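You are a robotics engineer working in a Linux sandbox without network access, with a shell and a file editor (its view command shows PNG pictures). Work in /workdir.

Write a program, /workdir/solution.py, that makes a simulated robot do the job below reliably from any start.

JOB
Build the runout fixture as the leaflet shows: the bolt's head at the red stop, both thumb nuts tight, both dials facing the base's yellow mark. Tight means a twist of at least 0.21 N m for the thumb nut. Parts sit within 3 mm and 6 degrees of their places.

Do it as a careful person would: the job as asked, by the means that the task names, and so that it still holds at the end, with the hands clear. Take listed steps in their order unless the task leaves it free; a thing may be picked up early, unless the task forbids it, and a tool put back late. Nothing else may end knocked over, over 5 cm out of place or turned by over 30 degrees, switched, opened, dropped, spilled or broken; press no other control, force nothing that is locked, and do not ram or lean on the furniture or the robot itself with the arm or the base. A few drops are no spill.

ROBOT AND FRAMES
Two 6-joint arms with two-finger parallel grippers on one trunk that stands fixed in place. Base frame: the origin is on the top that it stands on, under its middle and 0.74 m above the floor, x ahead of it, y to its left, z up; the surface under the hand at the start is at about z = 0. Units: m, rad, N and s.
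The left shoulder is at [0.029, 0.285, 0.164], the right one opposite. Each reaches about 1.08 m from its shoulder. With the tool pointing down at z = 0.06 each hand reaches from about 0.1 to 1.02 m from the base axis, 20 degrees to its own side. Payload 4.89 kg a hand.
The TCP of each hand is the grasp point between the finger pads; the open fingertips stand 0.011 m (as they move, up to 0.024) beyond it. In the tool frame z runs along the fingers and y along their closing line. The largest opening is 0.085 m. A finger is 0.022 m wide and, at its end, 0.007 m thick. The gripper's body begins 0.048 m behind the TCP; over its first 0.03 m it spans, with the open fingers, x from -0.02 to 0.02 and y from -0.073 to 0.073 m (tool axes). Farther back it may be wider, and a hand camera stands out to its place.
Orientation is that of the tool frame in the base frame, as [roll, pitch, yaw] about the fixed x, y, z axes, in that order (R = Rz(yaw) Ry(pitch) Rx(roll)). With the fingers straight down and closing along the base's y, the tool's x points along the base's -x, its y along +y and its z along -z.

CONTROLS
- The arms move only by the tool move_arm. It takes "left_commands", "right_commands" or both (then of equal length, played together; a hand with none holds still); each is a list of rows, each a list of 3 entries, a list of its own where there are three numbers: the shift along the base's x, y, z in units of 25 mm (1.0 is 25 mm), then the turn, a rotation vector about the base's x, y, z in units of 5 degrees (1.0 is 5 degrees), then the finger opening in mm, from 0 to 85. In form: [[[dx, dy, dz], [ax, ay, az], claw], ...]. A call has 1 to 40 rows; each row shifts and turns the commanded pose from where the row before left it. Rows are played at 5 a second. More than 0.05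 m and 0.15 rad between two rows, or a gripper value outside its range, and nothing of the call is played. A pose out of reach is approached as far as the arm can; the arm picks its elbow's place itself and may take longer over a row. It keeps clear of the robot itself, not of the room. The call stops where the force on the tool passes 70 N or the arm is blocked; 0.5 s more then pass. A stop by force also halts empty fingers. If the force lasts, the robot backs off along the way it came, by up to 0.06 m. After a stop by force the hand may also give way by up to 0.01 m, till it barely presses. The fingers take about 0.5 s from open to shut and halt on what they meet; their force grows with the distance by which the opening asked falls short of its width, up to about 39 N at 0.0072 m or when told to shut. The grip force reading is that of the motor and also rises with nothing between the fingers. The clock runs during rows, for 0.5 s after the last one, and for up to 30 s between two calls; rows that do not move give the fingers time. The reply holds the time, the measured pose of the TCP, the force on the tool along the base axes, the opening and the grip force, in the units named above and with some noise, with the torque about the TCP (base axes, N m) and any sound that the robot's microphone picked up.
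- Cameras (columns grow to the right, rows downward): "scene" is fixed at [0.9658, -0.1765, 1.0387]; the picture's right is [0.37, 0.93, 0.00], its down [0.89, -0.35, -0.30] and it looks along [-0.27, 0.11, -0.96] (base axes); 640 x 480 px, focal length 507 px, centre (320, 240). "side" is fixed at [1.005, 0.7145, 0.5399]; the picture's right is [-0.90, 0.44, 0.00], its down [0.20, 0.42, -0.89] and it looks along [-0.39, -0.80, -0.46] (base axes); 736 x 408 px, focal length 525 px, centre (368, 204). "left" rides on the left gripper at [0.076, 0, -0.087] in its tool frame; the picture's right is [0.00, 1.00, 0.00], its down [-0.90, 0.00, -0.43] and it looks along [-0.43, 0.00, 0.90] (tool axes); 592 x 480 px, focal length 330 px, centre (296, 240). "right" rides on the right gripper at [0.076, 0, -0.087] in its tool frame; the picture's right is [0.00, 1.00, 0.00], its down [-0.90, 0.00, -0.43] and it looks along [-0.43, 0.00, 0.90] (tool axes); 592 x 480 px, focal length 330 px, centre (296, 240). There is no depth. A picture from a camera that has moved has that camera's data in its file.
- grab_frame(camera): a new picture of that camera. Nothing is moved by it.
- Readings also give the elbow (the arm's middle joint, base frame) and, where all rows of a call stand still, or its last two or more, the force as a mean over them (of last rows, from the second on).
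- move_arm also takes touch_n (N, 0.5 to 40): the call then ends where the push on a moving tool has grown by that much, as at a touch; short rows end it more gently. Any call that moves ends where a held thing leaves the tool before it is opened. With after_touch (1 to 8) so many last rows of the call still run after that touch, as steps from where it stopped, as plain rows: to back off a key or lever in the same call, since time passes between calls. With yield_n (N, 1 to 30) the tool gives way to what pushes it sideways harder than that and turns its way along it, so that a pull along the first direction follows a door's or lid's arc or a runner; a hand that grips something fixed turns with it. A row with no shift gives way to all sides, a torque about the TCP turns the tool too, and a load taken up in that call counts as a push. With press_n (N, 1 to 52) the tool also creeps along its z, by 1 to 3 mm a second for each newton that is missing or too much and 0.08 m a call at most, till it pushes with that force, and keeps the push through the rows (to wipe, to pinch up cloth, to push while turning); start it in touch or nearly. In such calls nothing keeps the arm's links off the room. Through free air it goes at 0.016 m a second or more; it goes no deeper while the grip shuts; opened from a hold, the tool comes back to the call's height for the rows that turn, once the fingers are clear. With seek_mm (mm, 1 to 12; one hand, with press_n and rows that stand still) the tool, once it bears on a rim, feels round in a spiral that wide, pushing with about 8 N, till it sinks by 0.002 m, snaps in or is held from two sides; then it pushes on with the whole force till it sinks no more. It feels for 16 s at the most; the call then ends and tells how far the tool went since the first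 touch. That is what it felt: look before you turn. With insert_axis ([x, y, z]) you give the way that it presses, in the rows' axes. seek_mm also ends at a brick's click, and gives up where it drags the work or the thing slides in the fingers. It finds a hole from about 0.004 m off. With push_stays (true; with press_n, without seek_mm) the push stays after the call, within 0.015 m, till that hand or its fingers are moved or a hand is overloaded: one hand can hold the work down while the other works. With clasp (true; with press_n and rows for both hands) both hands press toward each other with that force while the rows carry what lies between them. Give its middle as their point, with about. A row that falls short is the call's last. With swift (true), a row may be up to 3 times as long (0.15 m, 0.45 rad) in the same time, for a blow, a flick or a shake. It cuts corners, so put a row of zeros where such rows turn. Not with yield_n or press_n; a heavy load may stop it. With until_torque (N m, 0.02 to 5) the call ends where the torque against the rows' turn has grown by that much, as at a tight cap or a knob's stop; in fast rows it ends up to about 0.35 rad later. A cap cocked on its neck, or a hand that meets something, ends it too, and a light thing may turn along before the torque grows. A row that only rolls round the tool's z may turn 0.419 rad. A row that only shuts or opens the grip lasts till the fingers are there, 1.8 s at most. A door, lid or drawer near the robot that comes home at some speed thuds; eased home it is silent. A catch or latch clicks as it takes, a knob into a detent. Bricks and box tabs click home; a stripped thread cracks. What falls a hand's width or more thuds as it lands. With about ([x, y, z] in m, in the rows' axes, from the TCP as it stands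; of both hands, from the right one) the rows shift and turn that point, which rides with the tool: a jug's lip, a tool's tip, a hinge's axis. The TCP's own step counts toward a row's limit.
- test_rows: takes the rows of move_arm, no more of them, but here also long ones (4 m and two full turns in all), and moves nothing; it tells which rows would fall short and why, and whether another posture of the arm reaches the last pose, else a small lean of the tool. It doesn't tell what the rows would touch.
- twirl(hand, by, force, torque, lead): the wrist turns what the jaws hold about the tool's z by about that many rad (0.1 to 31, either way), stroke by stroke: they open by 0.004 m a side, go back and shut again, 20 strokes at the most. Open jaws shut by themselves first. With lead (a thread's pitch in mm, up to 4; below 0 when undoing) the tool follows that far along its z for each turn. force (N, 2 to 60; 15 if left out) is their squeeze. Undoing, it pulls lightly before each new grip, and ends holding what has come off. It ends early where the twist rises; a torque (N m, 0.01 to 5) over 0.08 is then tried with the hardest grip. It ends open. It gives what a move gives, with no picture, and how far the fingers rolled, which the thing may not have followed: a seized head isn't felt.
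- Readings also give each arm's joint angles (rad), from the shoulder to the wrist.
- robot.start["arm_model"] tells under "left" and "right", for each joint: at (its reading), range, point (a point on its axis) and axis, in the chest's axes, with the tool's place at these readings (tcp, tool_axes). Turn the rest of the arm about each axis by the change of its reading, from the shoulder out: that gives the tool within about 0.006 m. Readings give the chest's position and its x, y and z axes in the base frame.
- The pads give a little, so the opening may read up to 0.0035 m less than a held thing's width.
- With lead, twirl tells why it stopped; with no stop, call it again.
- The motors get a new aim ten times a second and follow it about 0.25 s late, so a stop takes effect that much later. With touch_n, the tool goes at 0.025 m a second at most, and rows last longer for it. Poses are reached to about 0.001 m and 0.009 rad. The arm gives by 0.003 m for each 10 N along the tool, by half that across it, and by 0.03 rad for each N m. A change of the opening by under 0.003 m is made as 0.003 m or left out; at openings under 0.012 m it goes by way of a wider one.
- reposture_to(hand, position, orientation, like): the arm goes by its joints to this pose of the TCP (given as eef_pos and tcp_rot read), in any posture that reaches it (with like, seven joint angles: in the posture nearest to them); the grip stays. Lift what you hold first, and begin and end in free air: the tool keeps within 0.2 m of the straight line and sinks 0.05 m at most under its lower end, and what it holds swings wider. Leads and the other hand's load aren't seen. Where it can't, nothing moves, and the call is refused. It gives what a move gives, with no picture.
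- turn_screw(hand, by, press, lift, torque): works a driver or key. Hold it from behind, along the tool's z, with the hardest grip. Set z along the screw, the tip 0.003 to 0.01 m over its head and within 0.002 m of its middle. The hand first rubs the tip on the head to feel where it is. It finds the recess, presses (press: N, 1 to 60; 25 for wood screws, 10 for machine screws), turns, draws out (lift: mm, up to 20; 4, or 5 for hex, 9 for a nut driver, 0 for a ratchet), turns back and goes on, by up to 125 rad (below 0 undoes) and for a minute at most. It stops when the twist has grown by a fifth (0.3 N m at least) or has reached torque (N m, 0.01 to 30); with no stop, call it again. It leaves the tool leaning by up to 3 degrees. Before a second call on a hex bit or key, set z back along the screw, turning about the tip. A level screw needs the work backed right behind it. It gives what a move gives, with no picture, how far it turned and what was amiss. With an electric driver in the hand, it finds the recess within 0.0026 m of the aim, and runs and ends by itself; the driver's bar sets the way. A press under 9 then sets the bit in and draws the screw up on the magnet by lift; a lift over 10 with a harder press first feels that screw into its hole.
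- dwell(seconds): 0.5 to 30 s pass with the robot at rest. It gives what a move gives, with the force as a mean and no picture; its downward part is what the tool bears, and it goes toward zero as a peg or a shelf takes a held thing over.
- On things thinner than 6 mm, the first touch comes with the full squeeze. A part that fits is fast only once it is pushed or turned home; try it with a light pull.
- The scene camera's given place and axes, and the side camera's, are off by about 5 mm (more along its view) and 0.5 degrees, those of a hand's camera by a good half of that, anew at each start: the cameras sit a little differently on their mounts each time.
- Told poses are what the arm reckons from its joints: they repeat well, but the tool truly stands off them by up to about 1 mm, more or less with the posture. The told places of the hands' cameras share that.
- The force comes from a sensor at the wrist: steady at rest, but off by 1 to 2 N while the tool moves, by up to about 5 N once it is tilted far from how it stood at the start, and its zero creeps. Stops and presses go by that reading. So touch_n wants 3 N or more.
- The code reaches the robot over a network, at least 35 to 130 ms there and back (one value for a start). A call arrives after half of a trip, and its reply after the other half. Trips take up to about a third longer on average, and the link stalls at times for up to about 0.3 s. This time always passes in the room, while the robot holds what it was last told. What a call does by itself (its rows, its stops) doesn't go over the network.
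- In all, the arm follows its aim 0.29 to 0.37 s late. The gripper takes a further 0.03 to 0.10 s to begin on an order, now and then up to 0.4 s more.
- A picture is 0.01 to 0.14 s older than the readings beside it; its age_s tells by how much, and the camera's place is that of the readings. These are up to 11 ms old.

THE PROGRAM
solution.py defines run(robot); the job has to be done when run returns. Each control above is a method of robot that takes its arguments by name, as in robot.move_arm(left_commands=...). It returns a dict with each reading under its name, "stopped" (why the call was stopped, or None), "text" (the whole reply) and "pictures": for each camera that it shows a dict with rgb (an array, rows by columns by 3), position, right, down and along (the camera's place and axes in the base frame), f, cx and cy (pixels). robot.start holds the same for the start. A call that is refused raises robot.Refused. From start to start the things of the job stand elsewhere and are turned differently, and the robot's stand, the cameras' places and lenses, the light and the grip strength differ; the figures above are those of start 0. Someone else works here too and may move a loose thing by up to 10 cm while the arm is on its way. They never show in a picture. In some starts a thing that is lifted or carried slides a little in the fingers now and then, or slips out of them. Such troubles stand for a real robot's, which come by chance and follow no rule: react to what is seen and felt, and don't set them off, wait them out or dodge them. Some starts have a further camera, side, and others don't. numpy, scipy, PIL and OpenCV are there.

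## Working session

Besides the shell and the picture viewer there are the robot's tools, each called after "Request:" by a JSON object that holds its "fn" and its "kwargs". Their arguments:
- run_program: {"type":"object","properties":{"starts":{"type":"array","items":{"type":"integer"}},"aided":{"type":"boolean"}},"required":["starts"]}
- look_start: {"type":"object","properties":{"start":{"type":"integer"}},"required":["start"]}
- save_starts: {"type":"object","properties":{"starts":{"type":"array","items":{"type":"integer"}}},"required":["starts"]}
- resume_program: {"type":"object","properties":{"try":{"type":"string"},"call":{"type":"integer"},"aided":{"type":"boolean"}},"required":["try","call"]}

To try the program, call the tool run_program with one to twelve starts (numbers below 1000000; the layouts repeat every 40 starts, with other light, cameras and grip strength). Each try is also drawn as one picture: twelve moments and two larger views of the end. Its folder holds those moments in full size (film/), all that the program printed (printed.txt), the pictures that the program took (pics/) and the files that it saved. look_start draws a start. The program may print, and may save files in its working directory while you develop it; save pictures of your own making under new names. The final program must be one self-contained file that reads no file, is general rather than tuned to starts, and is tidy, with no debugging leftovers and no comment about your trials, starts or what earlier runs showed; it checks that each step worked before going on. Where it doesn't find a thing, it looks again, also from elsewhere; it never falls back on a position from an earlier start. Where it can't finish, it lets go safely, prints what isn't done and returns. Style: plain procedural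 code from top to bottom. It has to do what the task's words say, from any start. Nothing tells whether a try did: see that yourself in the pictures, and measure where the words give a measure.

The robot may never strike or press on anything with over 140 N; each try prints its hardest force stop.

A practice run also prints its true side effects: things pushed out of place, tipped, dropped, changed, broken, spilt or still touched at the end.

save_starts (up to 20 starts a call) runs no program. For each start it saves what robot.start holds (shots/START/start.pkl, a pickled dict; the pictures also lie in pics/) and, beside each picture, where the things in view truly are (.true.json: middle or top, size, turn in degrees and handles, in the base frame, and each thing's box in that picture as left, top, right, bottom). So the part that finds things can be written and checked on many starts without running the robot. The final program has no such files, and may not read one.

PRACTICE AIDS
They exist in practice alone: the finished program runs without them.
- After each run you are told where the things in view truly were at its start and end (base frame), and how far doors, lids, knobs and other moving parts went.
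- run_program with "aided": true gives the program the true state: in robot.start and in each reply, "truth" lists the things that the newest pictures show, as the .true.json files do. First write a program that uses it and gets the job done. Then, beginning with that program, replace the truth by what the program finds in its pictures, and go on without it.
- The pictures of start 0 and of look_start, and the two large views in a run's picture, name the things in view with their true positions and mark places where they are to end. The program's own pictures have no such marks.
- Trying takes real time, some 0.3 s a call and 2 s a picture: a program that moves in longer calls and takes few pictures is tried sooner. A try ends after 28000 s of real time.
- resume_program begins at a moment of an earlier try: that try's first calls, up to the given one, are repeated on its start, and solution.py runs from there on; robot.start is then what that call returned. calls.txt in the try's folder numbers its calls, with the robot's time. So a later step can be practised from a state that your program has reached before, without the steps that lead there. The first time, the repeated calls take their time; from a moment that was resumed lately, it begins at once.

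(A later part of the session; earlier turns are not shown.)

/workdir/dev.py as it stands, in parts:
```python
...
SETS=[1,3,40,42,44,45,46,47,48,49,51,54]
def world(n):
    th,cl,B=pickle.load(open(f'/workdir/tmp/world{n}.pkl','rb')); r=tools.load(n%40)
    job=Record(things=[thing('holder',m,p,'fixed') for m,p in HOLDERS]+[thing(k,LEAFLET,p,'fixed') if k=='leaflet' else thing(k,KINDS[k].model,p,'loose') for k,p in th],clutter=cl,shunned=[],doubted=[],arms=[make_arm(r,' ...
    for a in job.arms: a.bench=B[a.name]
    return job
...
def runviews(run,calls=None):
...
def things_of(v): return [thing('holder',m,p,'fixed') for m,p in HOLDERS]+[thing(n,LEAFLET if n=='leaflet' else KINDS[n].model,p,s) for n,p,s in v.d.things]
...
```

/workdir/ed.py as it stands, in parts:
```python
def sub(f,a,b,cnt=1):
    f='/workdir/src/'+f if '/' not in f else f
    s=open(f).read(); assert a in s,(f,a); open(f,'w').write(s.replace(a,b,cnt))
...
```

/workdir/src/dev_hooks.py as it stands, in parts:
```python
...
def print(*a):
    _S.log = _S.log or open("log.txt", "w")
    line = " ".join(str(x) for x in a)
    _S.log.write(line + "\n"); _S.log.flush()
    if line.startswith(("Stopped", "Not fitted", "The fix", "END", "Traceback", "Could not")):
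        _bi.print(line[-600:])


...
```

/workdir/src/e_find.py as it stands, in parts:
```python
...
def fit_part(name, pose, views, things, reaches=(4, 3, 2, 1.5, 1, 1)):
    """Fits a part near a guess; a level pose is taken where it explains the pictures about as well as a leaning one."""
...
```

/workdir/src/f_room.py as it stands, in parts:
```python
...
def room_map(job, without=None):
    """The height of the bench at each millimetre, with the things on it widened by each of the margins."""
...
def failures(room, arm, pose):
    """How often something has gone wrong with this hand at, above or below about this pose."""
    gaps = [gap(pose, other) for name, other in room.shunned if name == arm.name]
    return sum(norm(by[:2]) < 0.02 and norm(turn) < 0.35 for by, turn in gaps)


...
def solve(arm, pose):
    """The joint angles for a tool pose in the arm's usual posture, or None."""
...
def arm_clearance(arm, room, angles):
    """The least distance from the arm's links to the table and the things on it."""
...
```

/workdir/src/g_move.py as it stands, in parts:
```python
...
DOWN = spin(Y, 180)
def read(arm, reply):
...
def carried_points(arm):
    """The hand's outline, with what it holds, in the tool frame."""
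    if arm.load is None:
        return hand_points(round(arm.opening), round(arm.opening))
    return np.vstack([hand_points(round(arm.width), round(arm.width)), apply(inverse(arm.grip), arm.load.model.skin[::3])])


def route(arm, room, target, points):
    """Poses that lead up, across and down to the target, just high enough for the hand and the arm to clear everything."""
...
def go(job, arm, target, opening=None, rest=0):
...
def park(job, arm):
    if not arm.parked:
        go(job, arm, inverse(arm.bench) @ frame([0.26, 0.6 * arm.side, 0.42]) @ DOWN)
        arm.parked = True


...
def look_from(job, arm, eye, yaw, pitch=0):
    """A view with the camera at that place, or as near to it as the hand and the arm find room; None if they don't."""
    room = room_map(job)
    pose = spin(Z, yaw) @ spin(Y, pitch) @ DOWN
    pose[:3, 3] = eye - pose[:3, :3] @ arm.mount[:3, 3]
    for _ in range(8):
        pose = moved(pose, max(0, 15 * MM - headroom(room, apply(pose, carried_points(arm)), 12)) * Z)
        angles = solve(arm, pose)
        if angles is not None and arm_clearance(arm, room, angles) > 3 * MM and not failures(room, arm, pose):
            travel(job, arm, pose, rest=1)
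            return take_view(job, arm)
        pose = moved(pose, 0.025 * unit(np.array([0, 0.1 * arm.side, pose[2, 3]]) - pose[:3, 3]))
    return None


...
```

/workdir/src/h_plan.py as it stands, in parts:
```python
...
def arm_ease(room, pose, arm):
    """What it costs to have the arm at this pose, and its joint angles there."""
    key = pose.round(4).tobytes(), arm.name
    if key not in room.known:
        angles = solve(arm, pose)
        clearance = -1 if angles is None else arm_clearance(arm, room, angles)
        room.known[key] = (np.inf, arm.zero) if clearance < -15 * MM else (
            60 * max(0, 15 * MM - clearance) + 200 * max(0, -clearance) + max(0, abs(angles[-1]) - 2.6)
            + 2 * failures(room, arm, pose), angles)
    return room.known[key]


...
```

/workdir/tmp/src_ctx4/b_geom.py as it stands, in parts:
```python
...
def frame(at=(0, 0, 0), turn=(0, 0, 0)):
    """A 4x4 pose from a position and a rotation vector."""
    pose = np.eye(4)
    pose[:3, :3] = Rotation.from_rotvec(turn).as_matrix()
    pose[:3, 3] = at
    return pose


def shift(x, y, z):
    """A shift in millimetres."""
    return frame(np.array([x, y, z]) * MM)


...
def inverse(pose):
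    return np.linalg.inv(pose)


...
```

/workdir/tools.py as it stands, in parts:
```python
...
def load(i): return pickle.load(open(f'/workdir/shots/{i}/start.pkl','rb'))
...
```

```bash
cd /workdir && cat src/j_job.py src/dev_hooks.py build.py dev.py t16.py show.sh tv.py
```

```text
# ---------------------------------------------------------------- the job

MOST_ROUNDS = 100


def loose(job, name=None):
    return [t for t in job.things if name in (None, t.name) and t.state == "loose"]


def steps_left(job):
    return [(name, goal) for name, goal in STEPS if not any(t.state == "set" and t.pose is goal for t in job.things)]


def tick_off(job):
    """Counts a step as done once its part has been seen in place and, if it is a nut, felt to be tight."""
    for name, goal in steps_left(job):
        for part in [t for t in loose(job, name) if is_at(t, goal) and (t.tight or name != "nut")][:1]:
            part.pose, part.state = goal, "set"
            job.sweeps = 0


def arm_for(job, point):
    return job.arms[int(point[1] > 0)] if abs(point[1]) > 0.1 else min(job.arms, key=lambda arm: arm.parked)


def look_around(job, point, yaw):
    """Looks for the lost parts within a hand's breadth of a point, on the table and on the fixture."""
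    arm = arm_for(job, point)
    spot = np.r_[np.clip(point[:2], TABLE_LOW + 0.1, TABLE_HIGH - 0.1), 0]
    views = close_views(job, arm, spot, yaw * arm.side, 270) + close_views(job, arm, spot, (yaw - 90) * arm.side, 270)
    identify(job, views, spot[:2] - 0.16, spot[:2] + 0.16, (0, MAT_TOP, BASE_TOP))
    identify(job, views, np.array([-0.06, -0.17]), np.array([0.06, 0.17]), (42, 56, 70, 112))


def look_everywhere(job, aside):
    views = [view for arm in job.arms for view in sweep(job, arm, aside)]
    identify(job, views, floors=(0, MAT_TOP, BASE_TOP))


def look_for_lost(job):
    """Makes the next search for a lost part: about the point where it was, or all over the table."""
    (point, variation), *job.searches = job.searches
    if point is None:
        look_everywhere(job, variation)
    else:
        look_around(job, point, variation)
    if not missing(job, job.doubted[-1].name):
        job.searches = []


def inspect(job):
    """Looks again at the fitted parts that no later one covers; one that is out of place counts as loose again."""
    fitted = [t for _, goal in STEPS for t in job.things if t.pose is goal]
    for number, part in enumerate(fitted):
        goal = part.pose
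        if all(norm(apply(t.pose, t.model.skin)[:, :2] - goal[:2, 3]).min() > 2 * MM for t in fitted[number + 1:]):
            arm = arm_for(job, goal[:3, 3])
            locate(job, arm, part, 45 * arm.side)
            if is_at(part, goal):
                part.pose = goal
            else:
                part.state = "loose"


def burden(job, part):
    """A loose part that lies over this one, or None."""
    own = apply(part.pose, part.model.skin[::3])
    below = cKDTree(own[:, :2])
    for other in near(loose(job), part.pose[:3, 3], part.model.radius, part):
        points = apply(other.pose, other.model.skin[::3])
        over = below.query(points[:, :2])[0] < 1.5 * MM
        under = cKDTree(points[:, :2]).query(own[:, :2])[0] < 1.5 * MM
        if over.sum() > 5 and points[over, 2].mean() > own[under, 2].mean() + 2 * MM:
            return other
    return None


def on_base(part):
    return (abs(apply(part.pose, part.model.skin)[:, :2]) < np.array([40, 150]) * MM).all(1).any()


def next_part(job, name, goal):
    """The part to move next and its goals. Dials are stood on their posts first, where they can be gripped from above;
    what lies on the base or on a wanted part is taken out of the way."""
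    lying = [dial for dial in loose(job, "dial") if dial.pose[2, 2] < 0.9]
    strays = [t for t in loose(job) if t.name != name and on_base(t)]
    part = min(lying or strays or loose(job, name),
               key=lambda t: norm(gap(t.pose, goal)[0]) - t.pose[2, 2] ** 2 + 5 * bool(burden(job, t)) - 2 * on_base(t))
    if burden(job, part):
        return burden(job, part), [], 0
    if lying:
        posts = [home for home in KINDS["dial"].homes if not overlaps("dial", home, others_than(job, part))]
        return part, [post @ turn for post in posts for turn in (EYE, spin(Z, 180))], 60
    return part, [] if strays else [goal @ turn for turn in KINDS[name].turns], 0


def advance(job, name, goal):
    """Does the next thing that helps this step on; where the fingers have no room, that is to move a neighbour."""
    part, goals, most_tilt = next_part(job, name, goal)
    if not carry(job, part, goals, most_tilt):
        neighbours = near(loose(job), part.pose[:3, 3], part.model.radius + 0.04, part)
        if not any(carry(job, t, []) for t in sorted(neighbours, key=lambda t: norm(gap(t.pose, part.pose)[0]))):
            raise forget(job, part, "leaves no room for the fingers")


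def set_down(job, arm):
    """Lays what the hand holds on a free part of the mat, if the grip allows in a way in which it lies still."""
    room, part = room_map(job), arm.load
    part.pose = aimed(arm) @ inverse(arm.grip)
    still = [place @ turn for place in free_places(room, part) for turn in KINDS[part.name].alike]
    as_held = [resting(part.model, moved(part.pose, spot - part.pose[:3, 3]), MAT_TOP) for spot in free_spots(room, part)]
    for places, lift in (still, 0), (as_held, 10):
        poses = [shift(0, 0, lift) @ place @ arm.grip for place in places]
        for pose in sorted((pose for pose in poses if tilt(pose) < 62), key=lambda pose: norm(np.r_[gap(arm.pose, pose)])):
            ease, opening = hand_ease(room, pose, round(arm.width))
            if ease < 1 and arm_ease(room, pose, arm)[0] < 1.5:
                travel(job, arm, moved(clear_above(room, pose, carried_points(arm), Z), 30 * MM * Z))
                move(job, arm, [moved(pose, -15 * MM * Z)], stride=4, touch_n=4)
                let_go(job, arm, opening)
                return locate(job, arm, part, heading(arm.pose))
    raise Stuck(f"there is no room to lay the {part.name} down")


def recover(job):
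    """After a mishap: raises the hand at work and sets down what it holds."""
    for arm in job.arms:
        if not arm.parked and arm.pose[2, 3] < 0.22:
            higher = moved(aimed(arm), min(0.07, 0.22 - arm.pose[2, 3]) * Z)
            move(job, arm, [clear_above(room_map(job), higher, carried_points(arm), Z)], stride=10)
        if arm.load:
            set_down(job, arm)


def work(job):
    """Does one round of work. Tells whether the fixture is finished."""
    tick_off(job)
    left = steps_left(job)
    if len(STEPS) - len(left) >= LAST_STEP: return True  # dev
    if job.searches:
        lost_at = job.doubted[-1].pose[:3, 3]
        job.disturbed |= job.doubted[-1].state == "held" and (abs(lost_at[:2]) < (0.12, 0.23)).all()
        look_for_lost(job)
    elif job.disturbed or not left:
        job.disturbed = False
        inspect(job)
        return not steps_left(job)
    elif loose(job, left[0][0]):
        advance(job, *left[0])
    elif job.sweeps < 4:
        job.sweeps += 1
        look_everywhere(job, (0.06, 0.03, -0.03, 0)[job.sweeps - 1])
    else:
        raise Stuck(f"a {left[0][0]} cannot be found")
    checkpoint(job)  # dev
    return False


def build(job):
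    """Works through the steps in the leaflet's order, trying again where something goes wrong."""
    shaken = False
    for _ in range(MOST_ROUNDS):
        try:
            if shaken:
                recover(job)
                shaken = False
            if work(job):
                return
        except (Trouble, job.robot.Refused) as trouble:
            print(f"Trying again: {trouble}.")
            setback(job)  # dev
            shaken = True
    raise Stuck("too much went wrong")


def stand_clear(job):
    """Lays down what a hand still holds and draws both arms back."""
    for _ in range(3):
        try:
            recover(job)
            for arm in job.arms:
                park(job, arm)
            return
        except (Trouble, Stuck, job.robot.Refused) as trouble:
            print(f"Could not stand clear: {trouble}.")


def run(robot):
    job = Record(robot=robot, arms=[make_arm(robot.start, "right", -1), make_arm(robot.start, "left", 1)],
                 things=[], clutter=[], doubted=[], shunned=[], searches=[], sweeps=0, disturbed=False)
    try:
        survey(job)
        build(job)
    except (Trouble, Stuck, robot.Refused) as trouble:
        print(f"Stopped: {trouble}.")
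    stand_clear(job)
    finished(job)  # dev
    left = [name for name, _ in steps_left(job)]
    print("Not fitted: " + ", ".join(left) + "." if left else "The fixture is built.")


# ---- development hooks
import pickle as _pickle, base64 as _b64, time as _time, traceback as _tb, builtins as _bi, resource as _res, os as _os
np.set_printoptions(suppress=True, linewidth=220, precision=1)
_S = Record(calls=0, views=[], time=0, truth=None, setbacks=0, log=None, last=None)


def print(*a):
    _S.log = _S.log or open("log.txt", "w")
    line = " ".join(str(x) for x in a)
    _S.log.write(line + "\n"); _S.log.flush()
    if line.startswith(("Stopped", "Not fitted", "The fix", "END", "Traceback", "Could not")):
        _bi.print(line[-600:])


class _Counted:
    def __init__(self, robot):
        self.robot, self.start, self.Refused = robot, robot.start, robot.Refused

    def __getattr__(self, name):
        def call(**k):
            _S.calls += 1
            r = getattr(self.robot, name)(**k)
            _S.time = r.get("time", _S.time)
            _S.truth = r.get("truth", _S.truth)
            _S.last = r
            return r
        return call


def trace(job, arm, reply, rows, options):
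    short = norm(gap(arm.aim, arm.told)[0]) > 4 * MM
    if options or reply["stopped"] or VERBOSE or short:
        extra = reply["text"] if VERBOSE > 1 or "seek_mm" in options or short and not options else ""
        extra = " ".join(l for l in extra.split("\n") if not l.startswith(("left_", "right_", "chest", "time")))
        print(f"  #{_S.calls} t{_S.time:.0f} {arm.name[0]} n{len(rows)} {options} at{arm.pose[:3, 3] * 1000} err{gap(arm.aim, arm.told)[0] * 1000} F{arm.force} T{arm.torque * 100} g{arm.squeeze} w{arm.width:.1f} {reply['stopped'] or ''} {extra}")


def note(what, name, pose, was, score):
    by, turn = gap(was, pose)
    print(f"  #{_S.calls} t{_S.time:.0f} {what} {name} at{pose[:3, 3] * 1000} d{by * 1000} r{np.degrees(turn)} s{score:.2f}" + (f" up{pose[2, :3]}" if what == "found" else ""))


def _things(job):
    return [(t.name, t.pose, t.state) for t in job.things if t.name != "holder"]


def keep_view(job, arm, view):
    _S.views.append(dict(call=_S.calls, arm=arm.name, told=view.told, f=view.f, centre=view.centre, width=arm.width, grip=arm.grip if arm.load else None,
                         load=arm.load and arm.load.name, bench=arm.bench, mount=arm.mount, things=_things(job), truth=_S.truth))


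def checkpoint(job):
    tick_off(job)
    state = dict(calls=_S.calls, things=_things(job), tight=[t.tight for t in job.things if t.name != "holder"], clutter=job.clutter, searches=job.searches,
                 doubted=[(t.name, t.pose, t.state) for t in job.doubted], shunned=job.shunned, arms=[{k: v for k, v in vars(a).items() if k != "load"} for a in job.arms])
    _pickle.dump(state, open(f"state{_S.calls}.pkl", "wb"))
    _pickle.dump(_S.views, open("views.pkl", "wb"))
    print(f"CHECKPOINT call {_S.calls} done {len(STEPS) - len(steps_left(job))} t{_S.time:.0f} cpu{_time.process_time():.0f} missing {[n for n in KINDS if missing(job, n)]}")


def restore(job):
    if not STATE:
        return None
    state = _pickle.loads(_b64.b64decode(STATE))
    _S.calls = state["calls"]
    job.clutter, job.searches, job.shunned = state["clutter"], state.get("searches", []), state.get("shunned", [])
    job.doubted = [thing(n, KINDS[n].model, p, s) for n, p, s in state.get("doubted", [])]
    job.things = [thing("holder", m, p, "fixed") for m, p in HOLDERS] + [thing(n, LEAFLET if n == "leaflet" else KINDS[n].model, p, s) for n, p, s in state["things"]]
    job.arms = [Record(load=None, **a) for a in state["arms"]]
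    for t in job.things:
        if t.state == "set":
            t.tight = True
            t.pose = min((g for n, g in STEPS if n == t.name), key=lambda g: norm(gap(g, t.pose)[0]))
    return True


_make_arm, _run, _survey, _tighten = make_arm, run, survey, tighten


def make_arm(start, name, side):
    return None if STATE else _make_arm(start, name, side)


def survey(job):
    if QUICK:
        for name, goal in STEPS:
            if name == "nut":
                goal[2, 3] += 7.5 * MM
    if not restore(job):
        _survey(job)
        checkpoint(job)


def tighten(job, arm, target):
    if not QUICK:
        return _tighten(job, arm, target)
    twirl(job, arm, 5)
    arm.load.tight = True


def setback(job):
    _S.setbacks += 1
    print(f"   (at #{_S.calls} t{_S.time:.0f})")
    if _S.setbacks > MOST_SETBACKS:
        raise Stuck("dev: too many setbacks")


def truths(r, job):
    T = r.get("truth")
    if not T:
        return []
    T = T["things"] if isinstance(T, dict) else T
    back = inverse(job.arms[0].bench)
    yaw = np.degrees(gap(EYE, job.arms[0].bench)[1][2])
    return [(t["name"], apply(back, np.array(t["centre"])) * 1000, t.get("tilt"), round((t.get("yaw") or 0) - yaw)) for t in T if "centre" in t]


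def finished(job):
    if "truth" in job.robot.start:
        for t in truths(job.robot.grab_frame(camera="scene"), job):
            print("TRUE", *t)


def run(robot):
    try:
        _run(_Counted(robot))
    except Exception:
        print(_tb.format_exc())
    _pickle.dump(_S.views, open("views.pkl", "wb"))
    print(f"END call {_S.calls} t{_S.time:.0f} cpu{_time.process_time():.0f} setbacks {_S.setbacks} mem {_res.getrusage(0).ru_maxrss // 1000} cores {_os.cpu_count()}")
"""build.py [final] [state=runs/X/stateN.pkl] [last=N] [verbose=N] [extra=file]"""
import sys,glob,base64,re
a=dict((x.split('=')+[1])[:2] for x in sys.argv[1:])
s=''.join(open(f).read() for f in sorted(glob.glob('/workdir/src/[a-z]_*.py')))
if 'final' in a:
    s=''.join(l for l in s.splitlines(True) if not l.rstrip().endswith('# dev'))
else:
    st=base64.b64encode(open(a['state'],'rb').read()) if 'state' in a else None
    s+=open('/workdir/src/dev_hooks.py').read()+f"\nVERBOSE={a.get('verbose',0)}\nMOST_SETBACKS={a.get('setbacks',4)}\nQUICK={a.get('quick',0)}\nLAST_STEP={a.get('last',99)}\nSTATE={st!r}\n"
    if 'extra' in a: s+=open(a['extra']).read()
compile(s,'solution.py','exec'); open('/workdir/solution.py','w').write(s); print(s.count('\n'),'lines')
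import glob,pickle,time,tools,sys
exec(''.join(open(f).read() for f in sorted(glob.glob('/workdir/src/[a-j]_*.py'))))
MOUNT0=np.eye(4); MOUNT0[:3,:3]=Rotation.from_matrix(np.array([[0,1,0],[-.9025,0,-.4305],[-.4305,0,.9025]]).T).as_matrix(); MOUNT0[:3,3]=[.0763,0,-.0874]
BL=[np.array([[-1,.15],[1,.15],[1,1],[-1,1]])]
def toolpose(p):
    t=tools.camT(p['pic'])@inverse(MOUNT0); t[:3,:3]=Rotation.from_matrix(t[:3,:3]).as_matrix(); t[:3,3]=p['r'][p['cam']+'_eef_pos']; return t
def dataset(n,verbose=False):
    P=pickle.load(open(f'/workdir/data/{n}.pkl','rb')); out=[]; bases={}
    for h in('right','left'):
        Q=[p for p in P if p['cam']==h]; T=[toolpose(p) for p in Q]; V=[make_view(p['pic'],t@MOUNT0,BL) for p,t in zip(Q,T)]
        low=np.array([.25,-.4]); vol=edge_volume(V[:1],low,np.array([.7,.4]),.035)
        c=search(BASE,[spin(Z,a) for a in range(-20,21,2)],vol,low,1)[0]
        c,s=fit(BASE,c,V[:1],freedom=np.eye(6)[[0,1,5]])
        idx=[i for i,p in enumerate(Q) if p['tag'] in('base',)]
        m,b,sc=calibrate([V[i] for i in idx],[T[i] for i in idx],MOUNT0,c)
        if verbose: print(n,h,np.round(c[:3,3]*1000,1),round(s,2),np.round(b[:3,3]*1000,1),np.round(np.degrees(gap(EYE,b)[1][2]),2),np.round(np.r_[gap(MOUNT0,m)]*1000,1),round(sc,2))
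        for v,t,p in zip(V,T,Q): v.pose=inverse(b)@t@m; v.tag=p['tag']; v.hand=h
        out+=V; bases[h]=b
    return out,bases
def draw(v,things,sc=2,im=None):
    if im is None: im=cv2.resize(v.rgb,None,fx=sc,fy=sc,interpolation=cv2.INTER_CUBIC)
    for m,pose in things:
        for p in project(v,visible_edges(v,m,pose)[:,:3]): cv2.circle(im,(int(round((p[0]+.5)*sc-.5)),int(round((p[1]+.5)*sc-.5))),int(sc>1),(0,255,0),-1)
    return im
def crop(v,m,pose,size=240,r=None,over=True):
    r=r or m.radius*1.3+.008; p=project(v,pose[:3,3]); R=r*v.f/norm(v.pose[:3,3]-pose[:3,3]); k=size/2/R
    im=cv2.warpAffine(v.rgb,np.array([[k,0,size/2-p[0]*k],[0,k,size/2-p[1]*k]]),(size,size),flags=cv2.INTER_CUBIC)
    if over:
        for q in (project(v,visible_edges(v,m,pose)[:,:3])-p)*k+size/2: cv2.circle(im,(int(round(q[0])),int(round(q[1]))),1,(0,255,0),-1)
    return im
SETS=[1,3,40,42,44,45,46,47,48,49,51,54]
def world(n):
    th,cl,B=pickle.load(open(f'/workdir/tmp/world{n}.pkl','rb')); r=tools.load(n%40)
    job=Record(things=[thing('holder',m,p,'fixed') for m,p in HOLDERS]+[thing(k,LEAFLET,p,'fixed') if k=='leaflet' else thing(k,KINDS[k].model,p,'loose') for k,p in th],clutter=cl,shunned=[],doubted=[],arms=[make_arm(r,'right',-1),make_arm(r,'left',1)])
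    for a in job.arms: a.bench=B[a.name]
    return job
GOALS=[('dowel',shift(x,y,35)) for y in(-62,62) for x in(-20,20)]+[('riser',shift(0,y,36)@spin(Z,90)) for y in(-62,62)]+[('vee',shift(0,y,56)@spin(Z,90)) for y in(-62,62)]+[('stop',shift(0,-100,50)),('bolt',shift(0,-8,66.8))]+[('column',shift(0,y,73)) for y in(-130,130)]+[('bridge',shift(0,0,106))]+[('washer',shift(0,y,117.5)) for y in(-130,130)]+[('nut',shift(0,y,124)) for y in(-130,130)]+[('dial',shift(0,y,143.5)) for y in(-33,33)]
from PIL import Image
import os
def runviews(run,calls=None):
    D=pickle.load(open(f'/workdir/runs/{run}/views.pkl','rb')); out={}
    fs=sorted([f for f in glob.glob(f'/workdir/runs/{run}/pics/*.png') if f.endswith(('left.png','right.png'))],key=lambda f:int(os.path.basename(f).split('_')[0]))[-len(D):]
    for d,f in zip(D,fs):
        assert d['arm'] in f
        if calls is not None and not (calls(d) if callable(calls) else d['call'] in calls): continue
        corners=[apply(inverse(d['mount']),s.corners) for s in fingers(round(d['width'])+2,round(d['width']))]
        v=make_view(dict(rgb=np.array(Image.open(f))[...,:3].copy(),f=d['f'],cx=d['centre'][0]+.5,cy=d['centre'][1]+.5),inverse(d['bench'])@d['told']@d['mount'],[c[:,:2]/np.maximum(c[:,2:],.01) for c in corners])
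        v.open[-50:]=0; v.d=Record(**d); v.call=d['call']; out[d['call']]=v
    return out
def things_of(v): return [thing('holder',m,p,'fixed') for m,p in HOLDERS]+[thing(n,LEAFLET if n=='leaflet' else KINDS[n].model,p,s) for n,p,s in v.d.things]
def note(*a): pass
np.set_printoptions(suppress=True,linewidth=200,precision=1)
def load_state(f):
    s=pickle.load(open(f,'rb'))
    job=Record(things=[thing('holder',m,p,'fixed') for m,p in HOLDERS]+[thing(n,LEAFLET if n=='leaflet' else KINDS[n].model,p,st) for n,p,st in s['things']],clutter=s['clutter'],arms=[Record(load=None,**a) for a in s['arms']],shunned=[],doubted=[])
    return job
exec(open('dev.py').read())
np.set_printoptions(suppress=True,linewidth=200,precision=0)
def desc(p): return f"{p.arm.name[0]} c{p.cost:.1f} t{tilt(p.start@p.grip):.0f}/{tilt(p.goal@p.grip):.0f} w{p.width}/{p.opening}/{p.release}" if p else 'NONE'
for n in map(int,sys.argv[1:]):
    job=world(n); out=[]; T=time.time()
    D=sorted([t for t in job.things if t.name=='dial'],key=lambda t:-t.pose[2,3])
    for name,goal in [('post',0),('post',1)]+GOALS:
        parts=[t for t in job.things if t.name==name and t.state=='loose'] if name!='post' else [D[goal]]
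        if not parts: continue
        part=parts[0]
        G=[goal@s for s in KINDS[name].turns] if name!='post' else [h@t for h in KINDS['dial'].homes if not overlaps('dial',h,[t for t in job.things if t is not part]) for t in (EYE,spin(Z,180))]
        for k in range(3):
            t=time.time(); p=plan_step(room_map(job,part),job.arms,part,G,60 if name=='post' else 0)
            if not p or not p.final or p.cost>1.5 or time.time()-t>3: out.append(f'{name if p and p.final else name.upper()} {desc(p)} {time.time()-t:.0f}s'+('' if p and p.final else f' {p.goal[:3,3]*1000 if p else part.pose[:3,3]*1000}'))
            if not p: break
            part.pose=p.goal
            if p.final: break
        if name!='post': part.pose=goal; part.state='set'
    print(n,round(time.time()-T),' | '.join(out),flush=True)
#!/bin/bash
d=${1:-$(ls -dt runs/* | head -1)}
grep -v "n[0-9]* {} .*w[0-9.]*  *$" $(ls $d/log.txt $d/printed.txt 2>/dev/null | head -1) | sed 's/; the commanded pose.*got//; s/stopped in row \([0-9]*\) (\w* hand)/STOP\1/g; s/; the commanded pose is now the measured one//g; s/\w* joints allow[^]]*]//; s/the force on the tool changed by as much as was asked/touch/; s/it sank and bears again, or is held from two sides/sank/g; s/the \w* tool went since the first touch/went/; s/, .insert_axis.: \[0, 0, -1\]//' | tr -s ' ' | cut -c1-${2:-220}
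"""tv.py run call,call,... [name] [r]: crops with model overlay around a part (or held load)"""
from dev import *
run=sys.argv[1]; calls=[]
for c in sys.argv[2].split(','):
    a=c.split('-'); calls+=range(int(a[0]),int(a[-1])+1)
V=runviews(run,set(calls)); ims=[]
for c,v in V.items():
    T=[(t.model,t.pose) for t in things_of(v) if t.state in('loose','set')]
    if v.d.load: T.append((KINDS[v.d.load].model,v.pose@inverse(v.d.grip@v.d.mount)))
    im=draw(v,T if 'raw' not in sys.argv else [],1,v.rgb.copy()); cv2.putText(im,str(c),(5,20),0,.7,(255,255,0),2); ims.append(im[:430])
n=3 if len(ims)>4 else 2
while len(ims)%n: ims.append(ims[0]*0)
Image.fromarray(np.vstack([np.hstack(ims[i:i+n]) for i in range(0,len(ims),n)])).save('tmp/a.png'); print(list(V))
```

```bash
cd /workdir && (timeout 550 python t16.py 1 3 40 42 44 45 > tmp/o1.txt 2>&1 & timeout 550 python t16.py 46 47 48 49 51 54 > tmp/o2.txt 2>&1; wait; cat tmp/o1.txt tmp/o2.txt)
```

```text
1 14 post l c2.5 t30/47 w54/70/70 5s | post l c4.1 t52/40 w54/70/70 1s | DOWEL l c7.0 t30/60 w12/28/28 1s [ 45. 199.  27.] | nut l c1.8 t11/0 w28/44/44 0s
3 12 post l c4.6 t60/30 w54/68/70 3s | post l c3.6 t45/45 w54/68/70 1s | NUT l c10.1 t15/0 w28/44/44 1s [134. 318.  24.] | NUT l c6.5 t30/60 w28/44/44 2s [ 65. 318.  18.]
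40 9 post l c3.6 t38/54 w54/70/70 1s | post l c4.0 t54/54 w54/68/70 1s | DOWEL r c7.0 t45/45 w12/28/28 2s [ 124. -308.   27.] | VEE r c6.5 t45/45 w64/80/80 0s [ 173. -318.   24.] | vee r c1.5 t0/0 w30/46/46 0s
42 10 post l c3.6 t38/54 w54/68/70 1s | post l c4.5 t43/56 w54/70/70 1s | DOWEL r c6.9 t37/53 w12/28/28 1s [ 173. -278.   27.] | VEE r c5.9 t45/45 w64/80/80 1s [ 163. -278.   24.]
44 12 post l c3.3 t21/56 w54/68/70 5s | post l c3.2 t40/37 w54/70/70 1s | nut l c1.6 t36/0 w28/44/44 0s
45 8 post l c4.5 t60/33 w54/68/70 1s | post r c5.6 t45/60 w54/70/68 1s | nut l c2.6 t0/0 w28/44/44 1s
46 21 post l c4.0 t37/58 w54/68/70 3s | POST l c5.2 t9/15 w54/70/70 11s [134. 318.  20.] | post l c3.1 t30/60 w54/70/70 1s | riser r c2.0 t0/0 w30/38/46 0s | nut l c2.2 t49/0 w28/44/44 1s
47 36 POST l c4.7 t0/0 w54/68/70 21s [ 75. 318.  20.] | post l c3.0 t45/45 w54/70/70 0s | POST l c6.7 t0/0 w54/62/70 8s [173. 129.  20.] | post l c3.2 t30/60 w54/70/70 1s | VEE r c4.0 t3/23 w64/80/80 1s [  36. -308.   24.]
48 25 POST l c5.0 t13/8 w54/70/70 20s [134. 318.  20.] | post l c3.1 t45/45 w54/70/70 0s | post l c3.0 t45/45 w54/70/70 0s | riser r c2.0 t17/0 w64/80/78 0s | VEE r c6.3 t30/60 w64/80/80 0s [  65. -318.   24.] | nut l c1.9 t43/0 w28/44/44 0s
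49 7 post l c3.7 t45/47 w54/68/70 3s | post l c4.5 t37/58 w54/68/70 1s | nut l c1.5 t0/0 w28/44/44 1s
51 20 post l c3.2 t45/47 w54/70/70 1s | POST l c7.5 t6/15 w54/70/68 15s [173. 129.  20.] | post l c3.4 t37/54 w54/70/70 1s
54 7 post l c2.4 t31/47 w54/70/70 3s | post l c3.0 t45/45 w54/70/70 0s
```

```bash
cd /workdir && cat > t21.py <<'E'
from dev import *
for n in SETS:
    job=world(n); room=room_map(job); out=[]
    for arm in job.arms:
        read(arm,tools.load(n%40))
        p=inverse(arm.bench) @ frame([0.26, 0.6 * arm.side, 0.42]) @ DOWN
        a=solve(arm,p); out.append((None if a is None else (a.round(1).tolist(), round(arm_clearance(arm,room,a)*1000))))
        r=route(arm,room,p,carried_points(arm)); out.append(len(r))
    print(n,out)
V=runviews('018_start0',set(range(340,372)))
for c,v in V.items(): print(c,v.d.load,[ (n,(p[:3,3]*1000).round(1),s) for n,p,s in v.d.things if n=='bolt'])
E
python t21.py; grep -n "bolt" runs/018_start0/printed.txt | cut -c1-200 | head -20
```

```text
1 [([-1.3, -0.6, 0.0, 1.8, 1.2, 1.6, -1.3], 82), 13, ([-1.3, -0.6, 0.0, 1.8, 1.2, 1.6, -1.3], -7), 10]
3 [([-1.3, -0.6, 0.0, 1.8, 1.2, 1.6, -1.3], 53), 13, ([-1.3, -0.6, 0.0, 1.8, 1.2, 1.6, -1.3], -15), 11]
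40 [([-1.3, -0.6, 0.0, 1.8, 1.2, 1.6, -1.3], 29), 11, ([-1.3, -0.6, 0.0, 1.8, 1.2, 1.6, -1.3], 82), 13]
42 [([-1.3, -0.6, 0.0, 1.8, 1.2, 1.6, -1.3], 67), 13, ([-1.3, -0.6, 0.0, 1.8, 1.2, 1.6, -1.3], -12), 11]
44 [([-1.3, -0.6, 0.0, 1.8, 1.2, 1.6, -1.3], 82), 13, ([-1.2, -0.6, 0.0, 1.8, 1.2, 1.6, -1.2], 13), 13]
45 [([-1.3, -0.6, 0.0, 1.8, 1.2, 1.6, -1.3], 83), 14, ([-1.3, -0.6, 0.0, 1.8, 1.2, 1.6, -1.3], -15), 11]
46 [([-1.3, -0.6, 0.0, 1.8, 1.2, 1.6, -1.3], 4), 9, ([-1.3, -0.6, 0.0, 1.8, 1.2, 1.6, -1.3], 83), 14]
47 [([-1.2, -0.6, 0.0, 1.8, 1.2, 1.6, -1.2], 68), 13, ([-1.2, -0.6, 0.0, 1.8, 1.2, 1.6, -1.2], 65), 13]
48 [([-1.2, -0.6, 0.0, 1.8, 1.2, 1.6, -1.2], 15), 13, ([-1.3, -0.6, 0.0, 1.8, 1.2, 1.6, -1.3], 82), 14]
49 [([-1.3, -0.6, 0.0, 1.8, 1.2, 1.6, -1.3], 64), 13, ([-1.2, -0.6, 0.0, 1.8, 1.2, 1.6, -1.2], -8), 12]
51 [([-1.3, -0.6, 0.0, 1.8, 1.2, 1.6, -1.3], 53), 14, ([-1.3, -0.6, 0.0, 1.8, 1.2, 1.6, -1.3], -22), 11]
54 [([-1.3, -0.6, 0.0, 1.8, 1.2, 1.6, -1.3], -21), 10, ([-1.3, -0.6, 0.0, 1.8, 1.2, 1.6, -1.3], 82), 15]
344 None [('bolt', array([175.6,  -0.7,  26. ]), 'loose')]
346 None [('bolt', array([175.6,  -0.7,  26. ]), 'loose')]
348 None [('bolt', array([175.6,  -0.7,  26. ]), 'loose')]
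350 None [('bolt', array([175.6,  -0.7,  26. ]), 'loose')]
352 None [('bolt', array([175.6,  -1.1,  26. ]), 'loose')]
355 bolt [('bolt', array([175.6,  -1.1,  26. ]), 'held')]
358 bolt [('bolt', array([175.6,  -1.1,  26. ]), 'held')]
364 None [('bolt', array([  0.2, -12.3,  67.7]), 'loose')]
366 None [('bolt', array([  0.2, -12.3,  67.7]), 'loose')]
368 None [('bolt', array([  0.2, -12.3,  67.7]), 'loose')]
371 None [('bolt', array([  0.3, -12.8,  67.8]), 'loose')]
11:    bolt [175.6  -0.7  26. ] [0. 0. 1.]
184:  #350 t574 located bolt at[175.6  -1.1  26. ] d[ 0.  -0.4  0. ] r[ 0.   0.  -0.1] s0.55
185:plan bolt right True 0.1 0.0 0.0 16 32 32
186:  #352 t576 glance bolt at[175.4  -0.1  24.2] d[-0.1  1.  -1.8] r[-0.  3. -0.] s0.58
188:  #358 t584 slide 0.63 bolt at[-0.2  0.  19.1] d[-0.1  0.   0.7] r[-0.  -0.2  0. ] s0.63
190:  #359 t587 lowered bolt at[ 0.1 -6.5 85.8] d[0.1 0.2 0.6] r[-0.1  0.2  0.1] s26.40
192:  #368 t598 located bolt at[  0.3 -12.8  67.8] d[ 0.1 -0.5  0.1] r[-0.6  3.6 -0.1] s0.57
193:Trying again: the bolt is not in its place.
194:  #375 t606 located bolt at[  0.3 -12.4  67. ] d[-0.1  0.4 -0.8] r[0.2 0.2 0. ] s0.59
195:plan bolt right True 0.1 4.0 0.0 16 32 32
196:  #377 t608 glance bolt at[  0.1 -11.3  65.7] d[-0.2  1.1 -1.3] r[0.4 0.  0.1] s0.61
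198:  #383 t615 slide 0.66 bolt at[ 0.2  0.  18.5] d[0.  0.  0.3] r[0.  0.1 0. ] s0.66
200:  #384 t618 lowered bolt at[ 0.1 -6.3 85.4] d[0.1 0.  0.5] r[-0.3  0.1 -0.1] s26.40
202:  #393 t629 located bolt at[  0.4 -11.7  67. ] d[ 0.1  0.2 -0.4] r[-0.4  1.1  0.2] s0.60
203:Trying again: the bolt is not in its place.
204:  #400 t636 located bolt at[  0.1 -12.1  67.9] d[-0.3 -0.4  0.9] r[-0.4  0.5 -0.1] s0.56
205:plan bolt right True 0.1 2.0 0.0 16 32 32
206:  #402 t638 glance bolt at[  0.3 -11.   65.8] d[ 0.1  1.1 -2.2] r[ 0.8 -0.3  0.2] s0.58
208:  #408 t646 slide 0.63 bolt at[ 0.   0.  19.1] d[0.  0.  0.5] r[0.  0.2 0. ] s0.64
210:  #409 t649 lowered bolt at[ 0.3 -6.1 86.5] d[0.3 0.4 1.1] r[-0.4  0.2 -0.1] s26.40
```

```bash
cd /workdir && cat > t21.py <<'E'
from dev import *
W=[]
for n in SETS:
    job=world(n); W.append((job,room_map(job)))
for z in (0.42,):
  for x in (0.0,0.1,0.2,0.26,0.33,0.4,0.5,0.6):
    row=[]
    for y in (0.35,0.4,0.45,0.5,0.55,0.6,0.7,0.8):
        cl=[]
        for job,room in W:
            for arm in job.arms:
                a=solve(arm,inverse(arm.bench) @ frame([x, y * arm.side, z]) @ DOWN)
                cl.append(-999 if a is None else arm_clearance(arm,room,a)*1000)
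        row.append(f'{min(cl):5.0f}({a[0] if a is not None else 9:4.1f})')
    print(z,x,*row)
job=W[0][0]; arm=job.arms[1]; print(arm.points*1000, arm.axes, arm.ranges, arm.zero)
E
python t21.py; grep -n "fell short\|did not get" runs/018_start4/printed.txt | cut -c1-600
```

```text
0.42 0.0  -999( 9.0)  -999( 9.0)  -999( 9.0)  -999( 9.0)  -999( 9.0)    82(-2.7)    49(-2.3)    56(-2.1)
0.42 0.1  -999( 9.0)  -999( 9.0)  -999( 9.0)  -999( 9.0)    66(-2.7)    -2(-2.2)    -2(-1.9)    19(-1.8)
0.42 0.2    61(-0.6)    19(-1.1)   -28(-1.4)   -40(-1.5)   -42(-1.5)   -45(-1.5)   -30(-1.5)    -7(-1.6)
0.42 0.26    82(-0.4)    55(-0.6)    31(-0.9)     8(-1.1)   -10(-1.2)   -22(-1.3)   -28(-1.3)   -17(-1.4)
0.42 0.33    82(-0.2)    70(-0.4)    48(-0.6)    28(-0.8)    11(-0.9)    -3(-1.0)   -23(-1.2)   -21(-1.2)
0.42 0.4    82(-0.2)    73(-0.3)    54(-0.5)    37(-0.6)    20(-0.7)     5(-0.8)   -17(-1.0)   -20(-1.1)
0.42 0.5    82(-0.1)    67(-0.3)    51(-0.4)    36(-0.5)    22(-0.6)     9(-0.7)   -14(-0.8)   -22(-0.9)
0.42 0.6    61(-0.1)    50(-0.2)    38(-0.3)    26(-0.4)    13(-0.5)     1(-0.6)   -21(-0.7)   -27(-0.8)
[[ 60.  420.    0. ]
 [ 84.8 284.3   0. ]
 [ 84.8 284.3   0. ]
 [ 59.1 412.7 425. ]
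 [437.2 481.9 348.1]
 [460.1 356.9 348.1]
 [558.4 374.9 248.1]] [[ 0.   0.  -1. ]
 [-0.2  1.   0. ]
 [ 0.   0.   0. ]
 [-0.2  1.   0. ]
 [ 0.2 -1.   0. ]
 [ 1.   0.2 -0. ]
 [ 0.   0.   1. ]] [[-3.   3. ]
 [-1.7  2. ]
 [ 0.   0. ]
 [ 0.   2.9]
 [-1.2  4.8]
 [-3.   3. ]
 [-3.1  3.1]] [-0.2 -0.   0.   1.8  1.8  1.6 -0.2]
291:Trying again: the right arm did not get there: None.
305:Trying again: the left arm did not get there: stopped in row 3 (left hand): the held thing left the tool; the commanded pose is now the measured one.
311:Trying again: the right arm did not get there: None.
```

```bash
cd /workdir && sed -n 275,330p runs/018_start4/printed.txt | cut -c1-330; grep -n "" runs/018_start4/calls.txt | sed -n '1,3p' | cut -c1-300
```

```text
Trying again: the dial is not where it was.
CHECKPOINT call 514 done 17 t1101 cpu122
  #520 t1126 located dial at[-37.4 138.9  39.5] d[-0.9 -0.4 -0. ] r[ 0.   0.  -0.3] s0.43
plan dial left False 4.2 0.0 0.0 8 24 24
  #522 t1132 glance dial at[-38.1 136.8  36.3] d[-0.7 -2.1 -3.2] r[-1.  -2.4 -0.8] s0.41
  #523 t1134 l n5 {'touch_n': 6} at[-30.9 182.4  59.2] err[-0.   1.   0.2] F[-0.4 -0.1  0. ] T[ 2. -8.  0.] g0.0 w24.1  
  #528 t1140 slide 0.08 dial at[-46.    0.    9.3] d[ -2.    0.  -10.4] r[  0. -12.   0.] s0.14
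Trying again: the dial lies askew in the fingers.
  #531 t1147 l n6 {'touch_n': 4} at[ 104.9 -234.    35.7] err[ 0.6  0.3 11.4] F[-0.4 -1.1  2. ] T[  9. -10.  -1.] g36.0 w7.5 stopped in row 5 (left hand): the force on the tool changed by as much as was asked; the commanded pose now lies on the row's line, as far along as the tool got 
  #540 t1165 located dial at[ 105.4 -280.3   16.2] d[ 0.5 -2.3  0.3] r[   0.9 -177.     1.3] s0.21
Trying again: the dial is not where it was.
CHECKPOINT call 553 done 17 t1180 cpu142
  #559 t1194 located dial at[ 107.3 -284.4   19.5] d[-0.1 -0.2  0. ] r[ 0.  -0.  -0.4] s0.41
plan dial right True 2.8 45.0 47.0 54 70 70
  #561 t1198 glance dial at[ 107.3 -283.8   19.3] d[-0.   0.6 -0.2] r[ 0.5 -0.2  0.1] s0.43
  #562 t1200 r n6 {'touch_n': 6} at[ 106.1 -290.2   33.5] err[-0.1  0.  -0.3] F[-1.7 -2.2 -3.6] T[ 55. -25. -15.] g0.0 w69.9  
Trying again: the right arm did not get there: None.
  #569 t1215 r n6 {'touch_n': 4} at[108.1  12.2  84.5] err[-0.7  0.2 14.9] F[2.3 0.7 2.8] T[ 10.  43. -16.] g35.8 w52.0 stopped in row 5 (right hand): the force on the tool changed by as much as was asked; the commanded pose now lies on the row's line, as far along as the tool got 
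  #577 t1225 located dial at[114.2  -0.5  79.6] d[ 0.7 -0.7  3.3] r[-2.6  0.8  1.2] s0.09
Trying again: the dial is not where it was.
CHECKPOINT call 590 done 17 t1244 cpu148
  #597 t1257 located dial at[-13.9 227.3  76. ] d[ 0.   0.1 -0.3] r[-0.2 -1.7 -1.8] s0.09
Trying again: the dial is not where it was.
CHECKPOINT call 610 done 17 t1276 cpu176
  #616 t1308 located dial at[-12.4 315.5  80.2] d[-2.8  0.4 -1.2] r[-0.5 -2.9 -2. ] s0.51
plan dial left True 0.1 2.0 0.0 54 70 70
  #618 t1311 glance dial at[-12.  315.5  78.8] d[ 0.4  0.1 -1.4] r[0.  0.2 0.4] s0.52
  #619 t1314 l n10 {'touch_n': 6} at[-12.8 316.1  98.3] err[ 0.1  0.5 -0.3] F[ 0.1  0.2 -0.5] T[-6. -1.  0.] g0.0 w70.9  
Trying again: the dial slipped out of the fingers.
  #624 t1320 l n11 {} at[-30.1 342.1 154.1] err[ 45.  -66.6 -28. ] F[ 0.1 -0.4 -1.1] T[6. 0. 1.] g26.9 w0.0 stopped in row 3 (left hand): the held thing left the tool; the commanded pose is now the measured one 
Trying again: the left arm did not get there: stopped in row 3 (left hand): the held thing left the tool; the commanded pose is now the measured one.
CHECKPOINT call 675 done 17 t1384 cpu201
  #682 t1420 located dial at[156.1 -32.3  24.5] d[ 0.6 -1.4 -2.5] r[ 6.3 -7.6 -0.5] s0.38
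plan dial right True 2.8 36.0 47.0 54 70 70
  #684 t1425 glance dial at[155.5 -32.8  20.9] d[-0.6 -0.5 -3.6] r[ 0.3  0.4 -0.1] s0.36
  #685 t1428 r n7 {'touch_n': 6} at[160.1 -35.1  40.5] err[ 0.4 -0.4  0.2] F[-1.2 -2.2 -2.4] T[ 38.  -5. -21.] g0.0 w69.9  
Trying again: the right arm did not get there: None.
Stopped: dev: too many setbacks.
  #692 t1443 r n6 {'touch_n': 4} at[108.8  12.9  85.4] err[-0.6  0.1 15.6] F[2.1 0.3 2.8] T[ 13.  42. -14.] g35.6 w53.6 stopped in row 4 (right hand): the force on the tool changed by as much as was asked; the commanded pose now lies on the row's line, as far along as the tool got 
TRUE dowel pin [-20.5 -62.1  35.1] 0 119
TRUE dowel pin [-20.4  61.9  35.1] 1 -93
TRUE dowel pin [ 19.5 -62.2  35.1] 0 -43
TRUE dowel pin [19.6 61.8 35.1] 0 -158
TRUE riser block [-0.4 61.8 36.1] 0 90
TRUE vee block [ -0.5 -62.2  56.1] 0 90
TRUE riser block [  0.5 -62.2  36.1] 0 90
TRUE vee block [-0.4 61.8 56.1] 0 90
TRUE end stop [  -0.6 -100.2   50.1] 0 164
TRUE long test bolt [-0.5 -7.2 67.1] 90 -180
TRUE gauge bridge [ -0.5  -0.2 106.1] 0 90
TRUE square column [ -0.3 129.8  73.1] 0 88
TRUE thick washer [ -0.3 129.8 114.1] 0 95
TRUE square column [  -0.6 -130.2   73.1] 0 -2
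TRUE thick washer [  -0.6 -130.2  114.1] 0 84
TRUE dial gauge [174.5 -82.3  25.1] 74 146
Not fitted: dial, dial.
1:1 2.6 s move_arm
2:2 5.2 s move_arm
3:3 5.3 s grab_frame
```

```bash
cd /workdir && cat ed.py && python - <<'E'
from ed import *
sub('g_move','''        go(job, arm, inverse(arm.bench) @ frame([0.26, 0.6 * arm.side, 0.42]) @ DOWN)
''','''        room = room_map(job)
        poses = [inverse(arm.bench) @ frame([0.3, y * arm.side, 0.42]) @ DOWN for y in (0.6, 0.55, 0.5, 0.45, 0.4)]
        go(job, arm, min(poses, key=lambda pose: arm_ease(room, pose, arm)[0]))
''')
sub('h_plan','''            + 2 * failures(room, arm, pose), angles)''','''            + 20 * max(0, -arm.side * (arm.bench @ pose)[1, 3] - 0.22) + 2 * failures(room, arm, pose), angles)''')
E
cat > t21.py <<'E'
from dev import *
V=runviews('018_start0',set(range(340,372)))
for calls,pose in (((346,348,350),shift(175.6,-0.7,26)),((364,366,368),shift(0.2,-12,67))):
    vs=[V[c] for c in calls]; T=[t for t in things_of(vs[0]) if t.name!='bolt']
    for dy in (-2,0,2):
        p,s=fit_part('bolt',shift(0,dy,0)@pose,vs,T,(6,4,3,2,1.5,1,1)); print(p[:3,3]*1000,round(s,2))
E
python t21.py; grep -n "TRUE" runs/018_start0/printed.txt
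```

```text
def sub(f,a,b,cnt=1):
    f='/workdir/src/'+f if '/' not in f else f
    s=open(f).read(); assert a in s,(f,a); open(f,'w').write(s.replace(a,b,cnt))
def between(f,a,b,new):
    f='/workdir/src/'+f if '/' not in f else f
    s=open(f).read(); i=s.index(a); j=s.index(b,i+1) if b else len(s); open(f,'w').write(s[:i]+new+s[j:])
[175.6  -0.3  26. ] 0.59
[175.6  -0.3  26. ] 0.59
[175.6  -0.3  26. ] 0.59
[  0.4 -11.8  67.9] 0.62
[  0.4 -11.8  67.9] 0.62
[  0.4 -11.8  67.9] 0.62
275:TRUE dowel pin [-20.   62.2  35.4] 0 123
276:TRUE dowel pin [20.  62.1 35.4] 1 -126
277:TRUE dowel pin [-20.2 -61.8  35.4] 1 84
278:TRUE dowel pin [ 19.8 -61.9  35.4] 0 -48
279:TRUE riser block [-0.  62.1 36.4] 0 90
280:TRUE vee block [-0.  62.1 56.4] 0 90
281:TRUE riser block [ -0.2 -61.9  36.4] 0 90
282:TRUE vee block [ -0.2 -61.9  56.4] 0 90
283:TRUE end stop [  -0.3 -102.9   50.4] 5 56
284:TRUE long test bolt [ -0.1 -10.9  67.4] 90 180
285:TRUE gauge bridge [104.9  -0.1  24.4] 0 90
286:TRUE square column [170.3 196.8  65.4] 0 90
287:TRUE thick washer [170.4 264.8  20.4] 0 90
288:TRUE square column [100.3 196.9  65.4] 0 90
289:TRUE thick washer [100.4 264.9  20.4] 0 90
290:TRUE dial gauge [-13.7 224.2  65.4] 0 -14Traceback (most recent call last):
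  File "<stdin>", line 2, in <module>
  File "/workdir/ed.py", line 3, in sub
    s=open(f).read(); assert a in s,(f,a); open(f,'w').write(s.replace(a,b,cnt))
      ~~~~^^^
FileNotFoundError: [Errno 2] No such file or directory: '/workdir/src/g_move'
```

```bash
cd /workdir && python - <<'E'
from ed import *
sub('g_move.py','''        go(job, arm, inverse(arm.bench) @ frame([0.26, 0.6 * arm.side, 0.42]) @ DOWN)
''','''        room = room_map(job)
        poses = [inverse(arm.bench) @ frame([0.3, y * arm.side, 0.42]) @ DOWN for y in (0.6, 0.55, 0.5, 0.45, 0.4)]
        go(job, arm, min(poses, key=lambda pose: arm_ease(room, pose, arm)[0]))
''')
sub('h_plan.py','''            + 2 * failures(room, arm, pose), angles)''','''            + 20 * max(0, -arm.side * (arm.bench @ pose)[1, 3] - 0.22) + 2 * failures(room, arm, pose), angles)''')
E
python build.py quick=1 setbacks=8
```

```text
1719 lines
```

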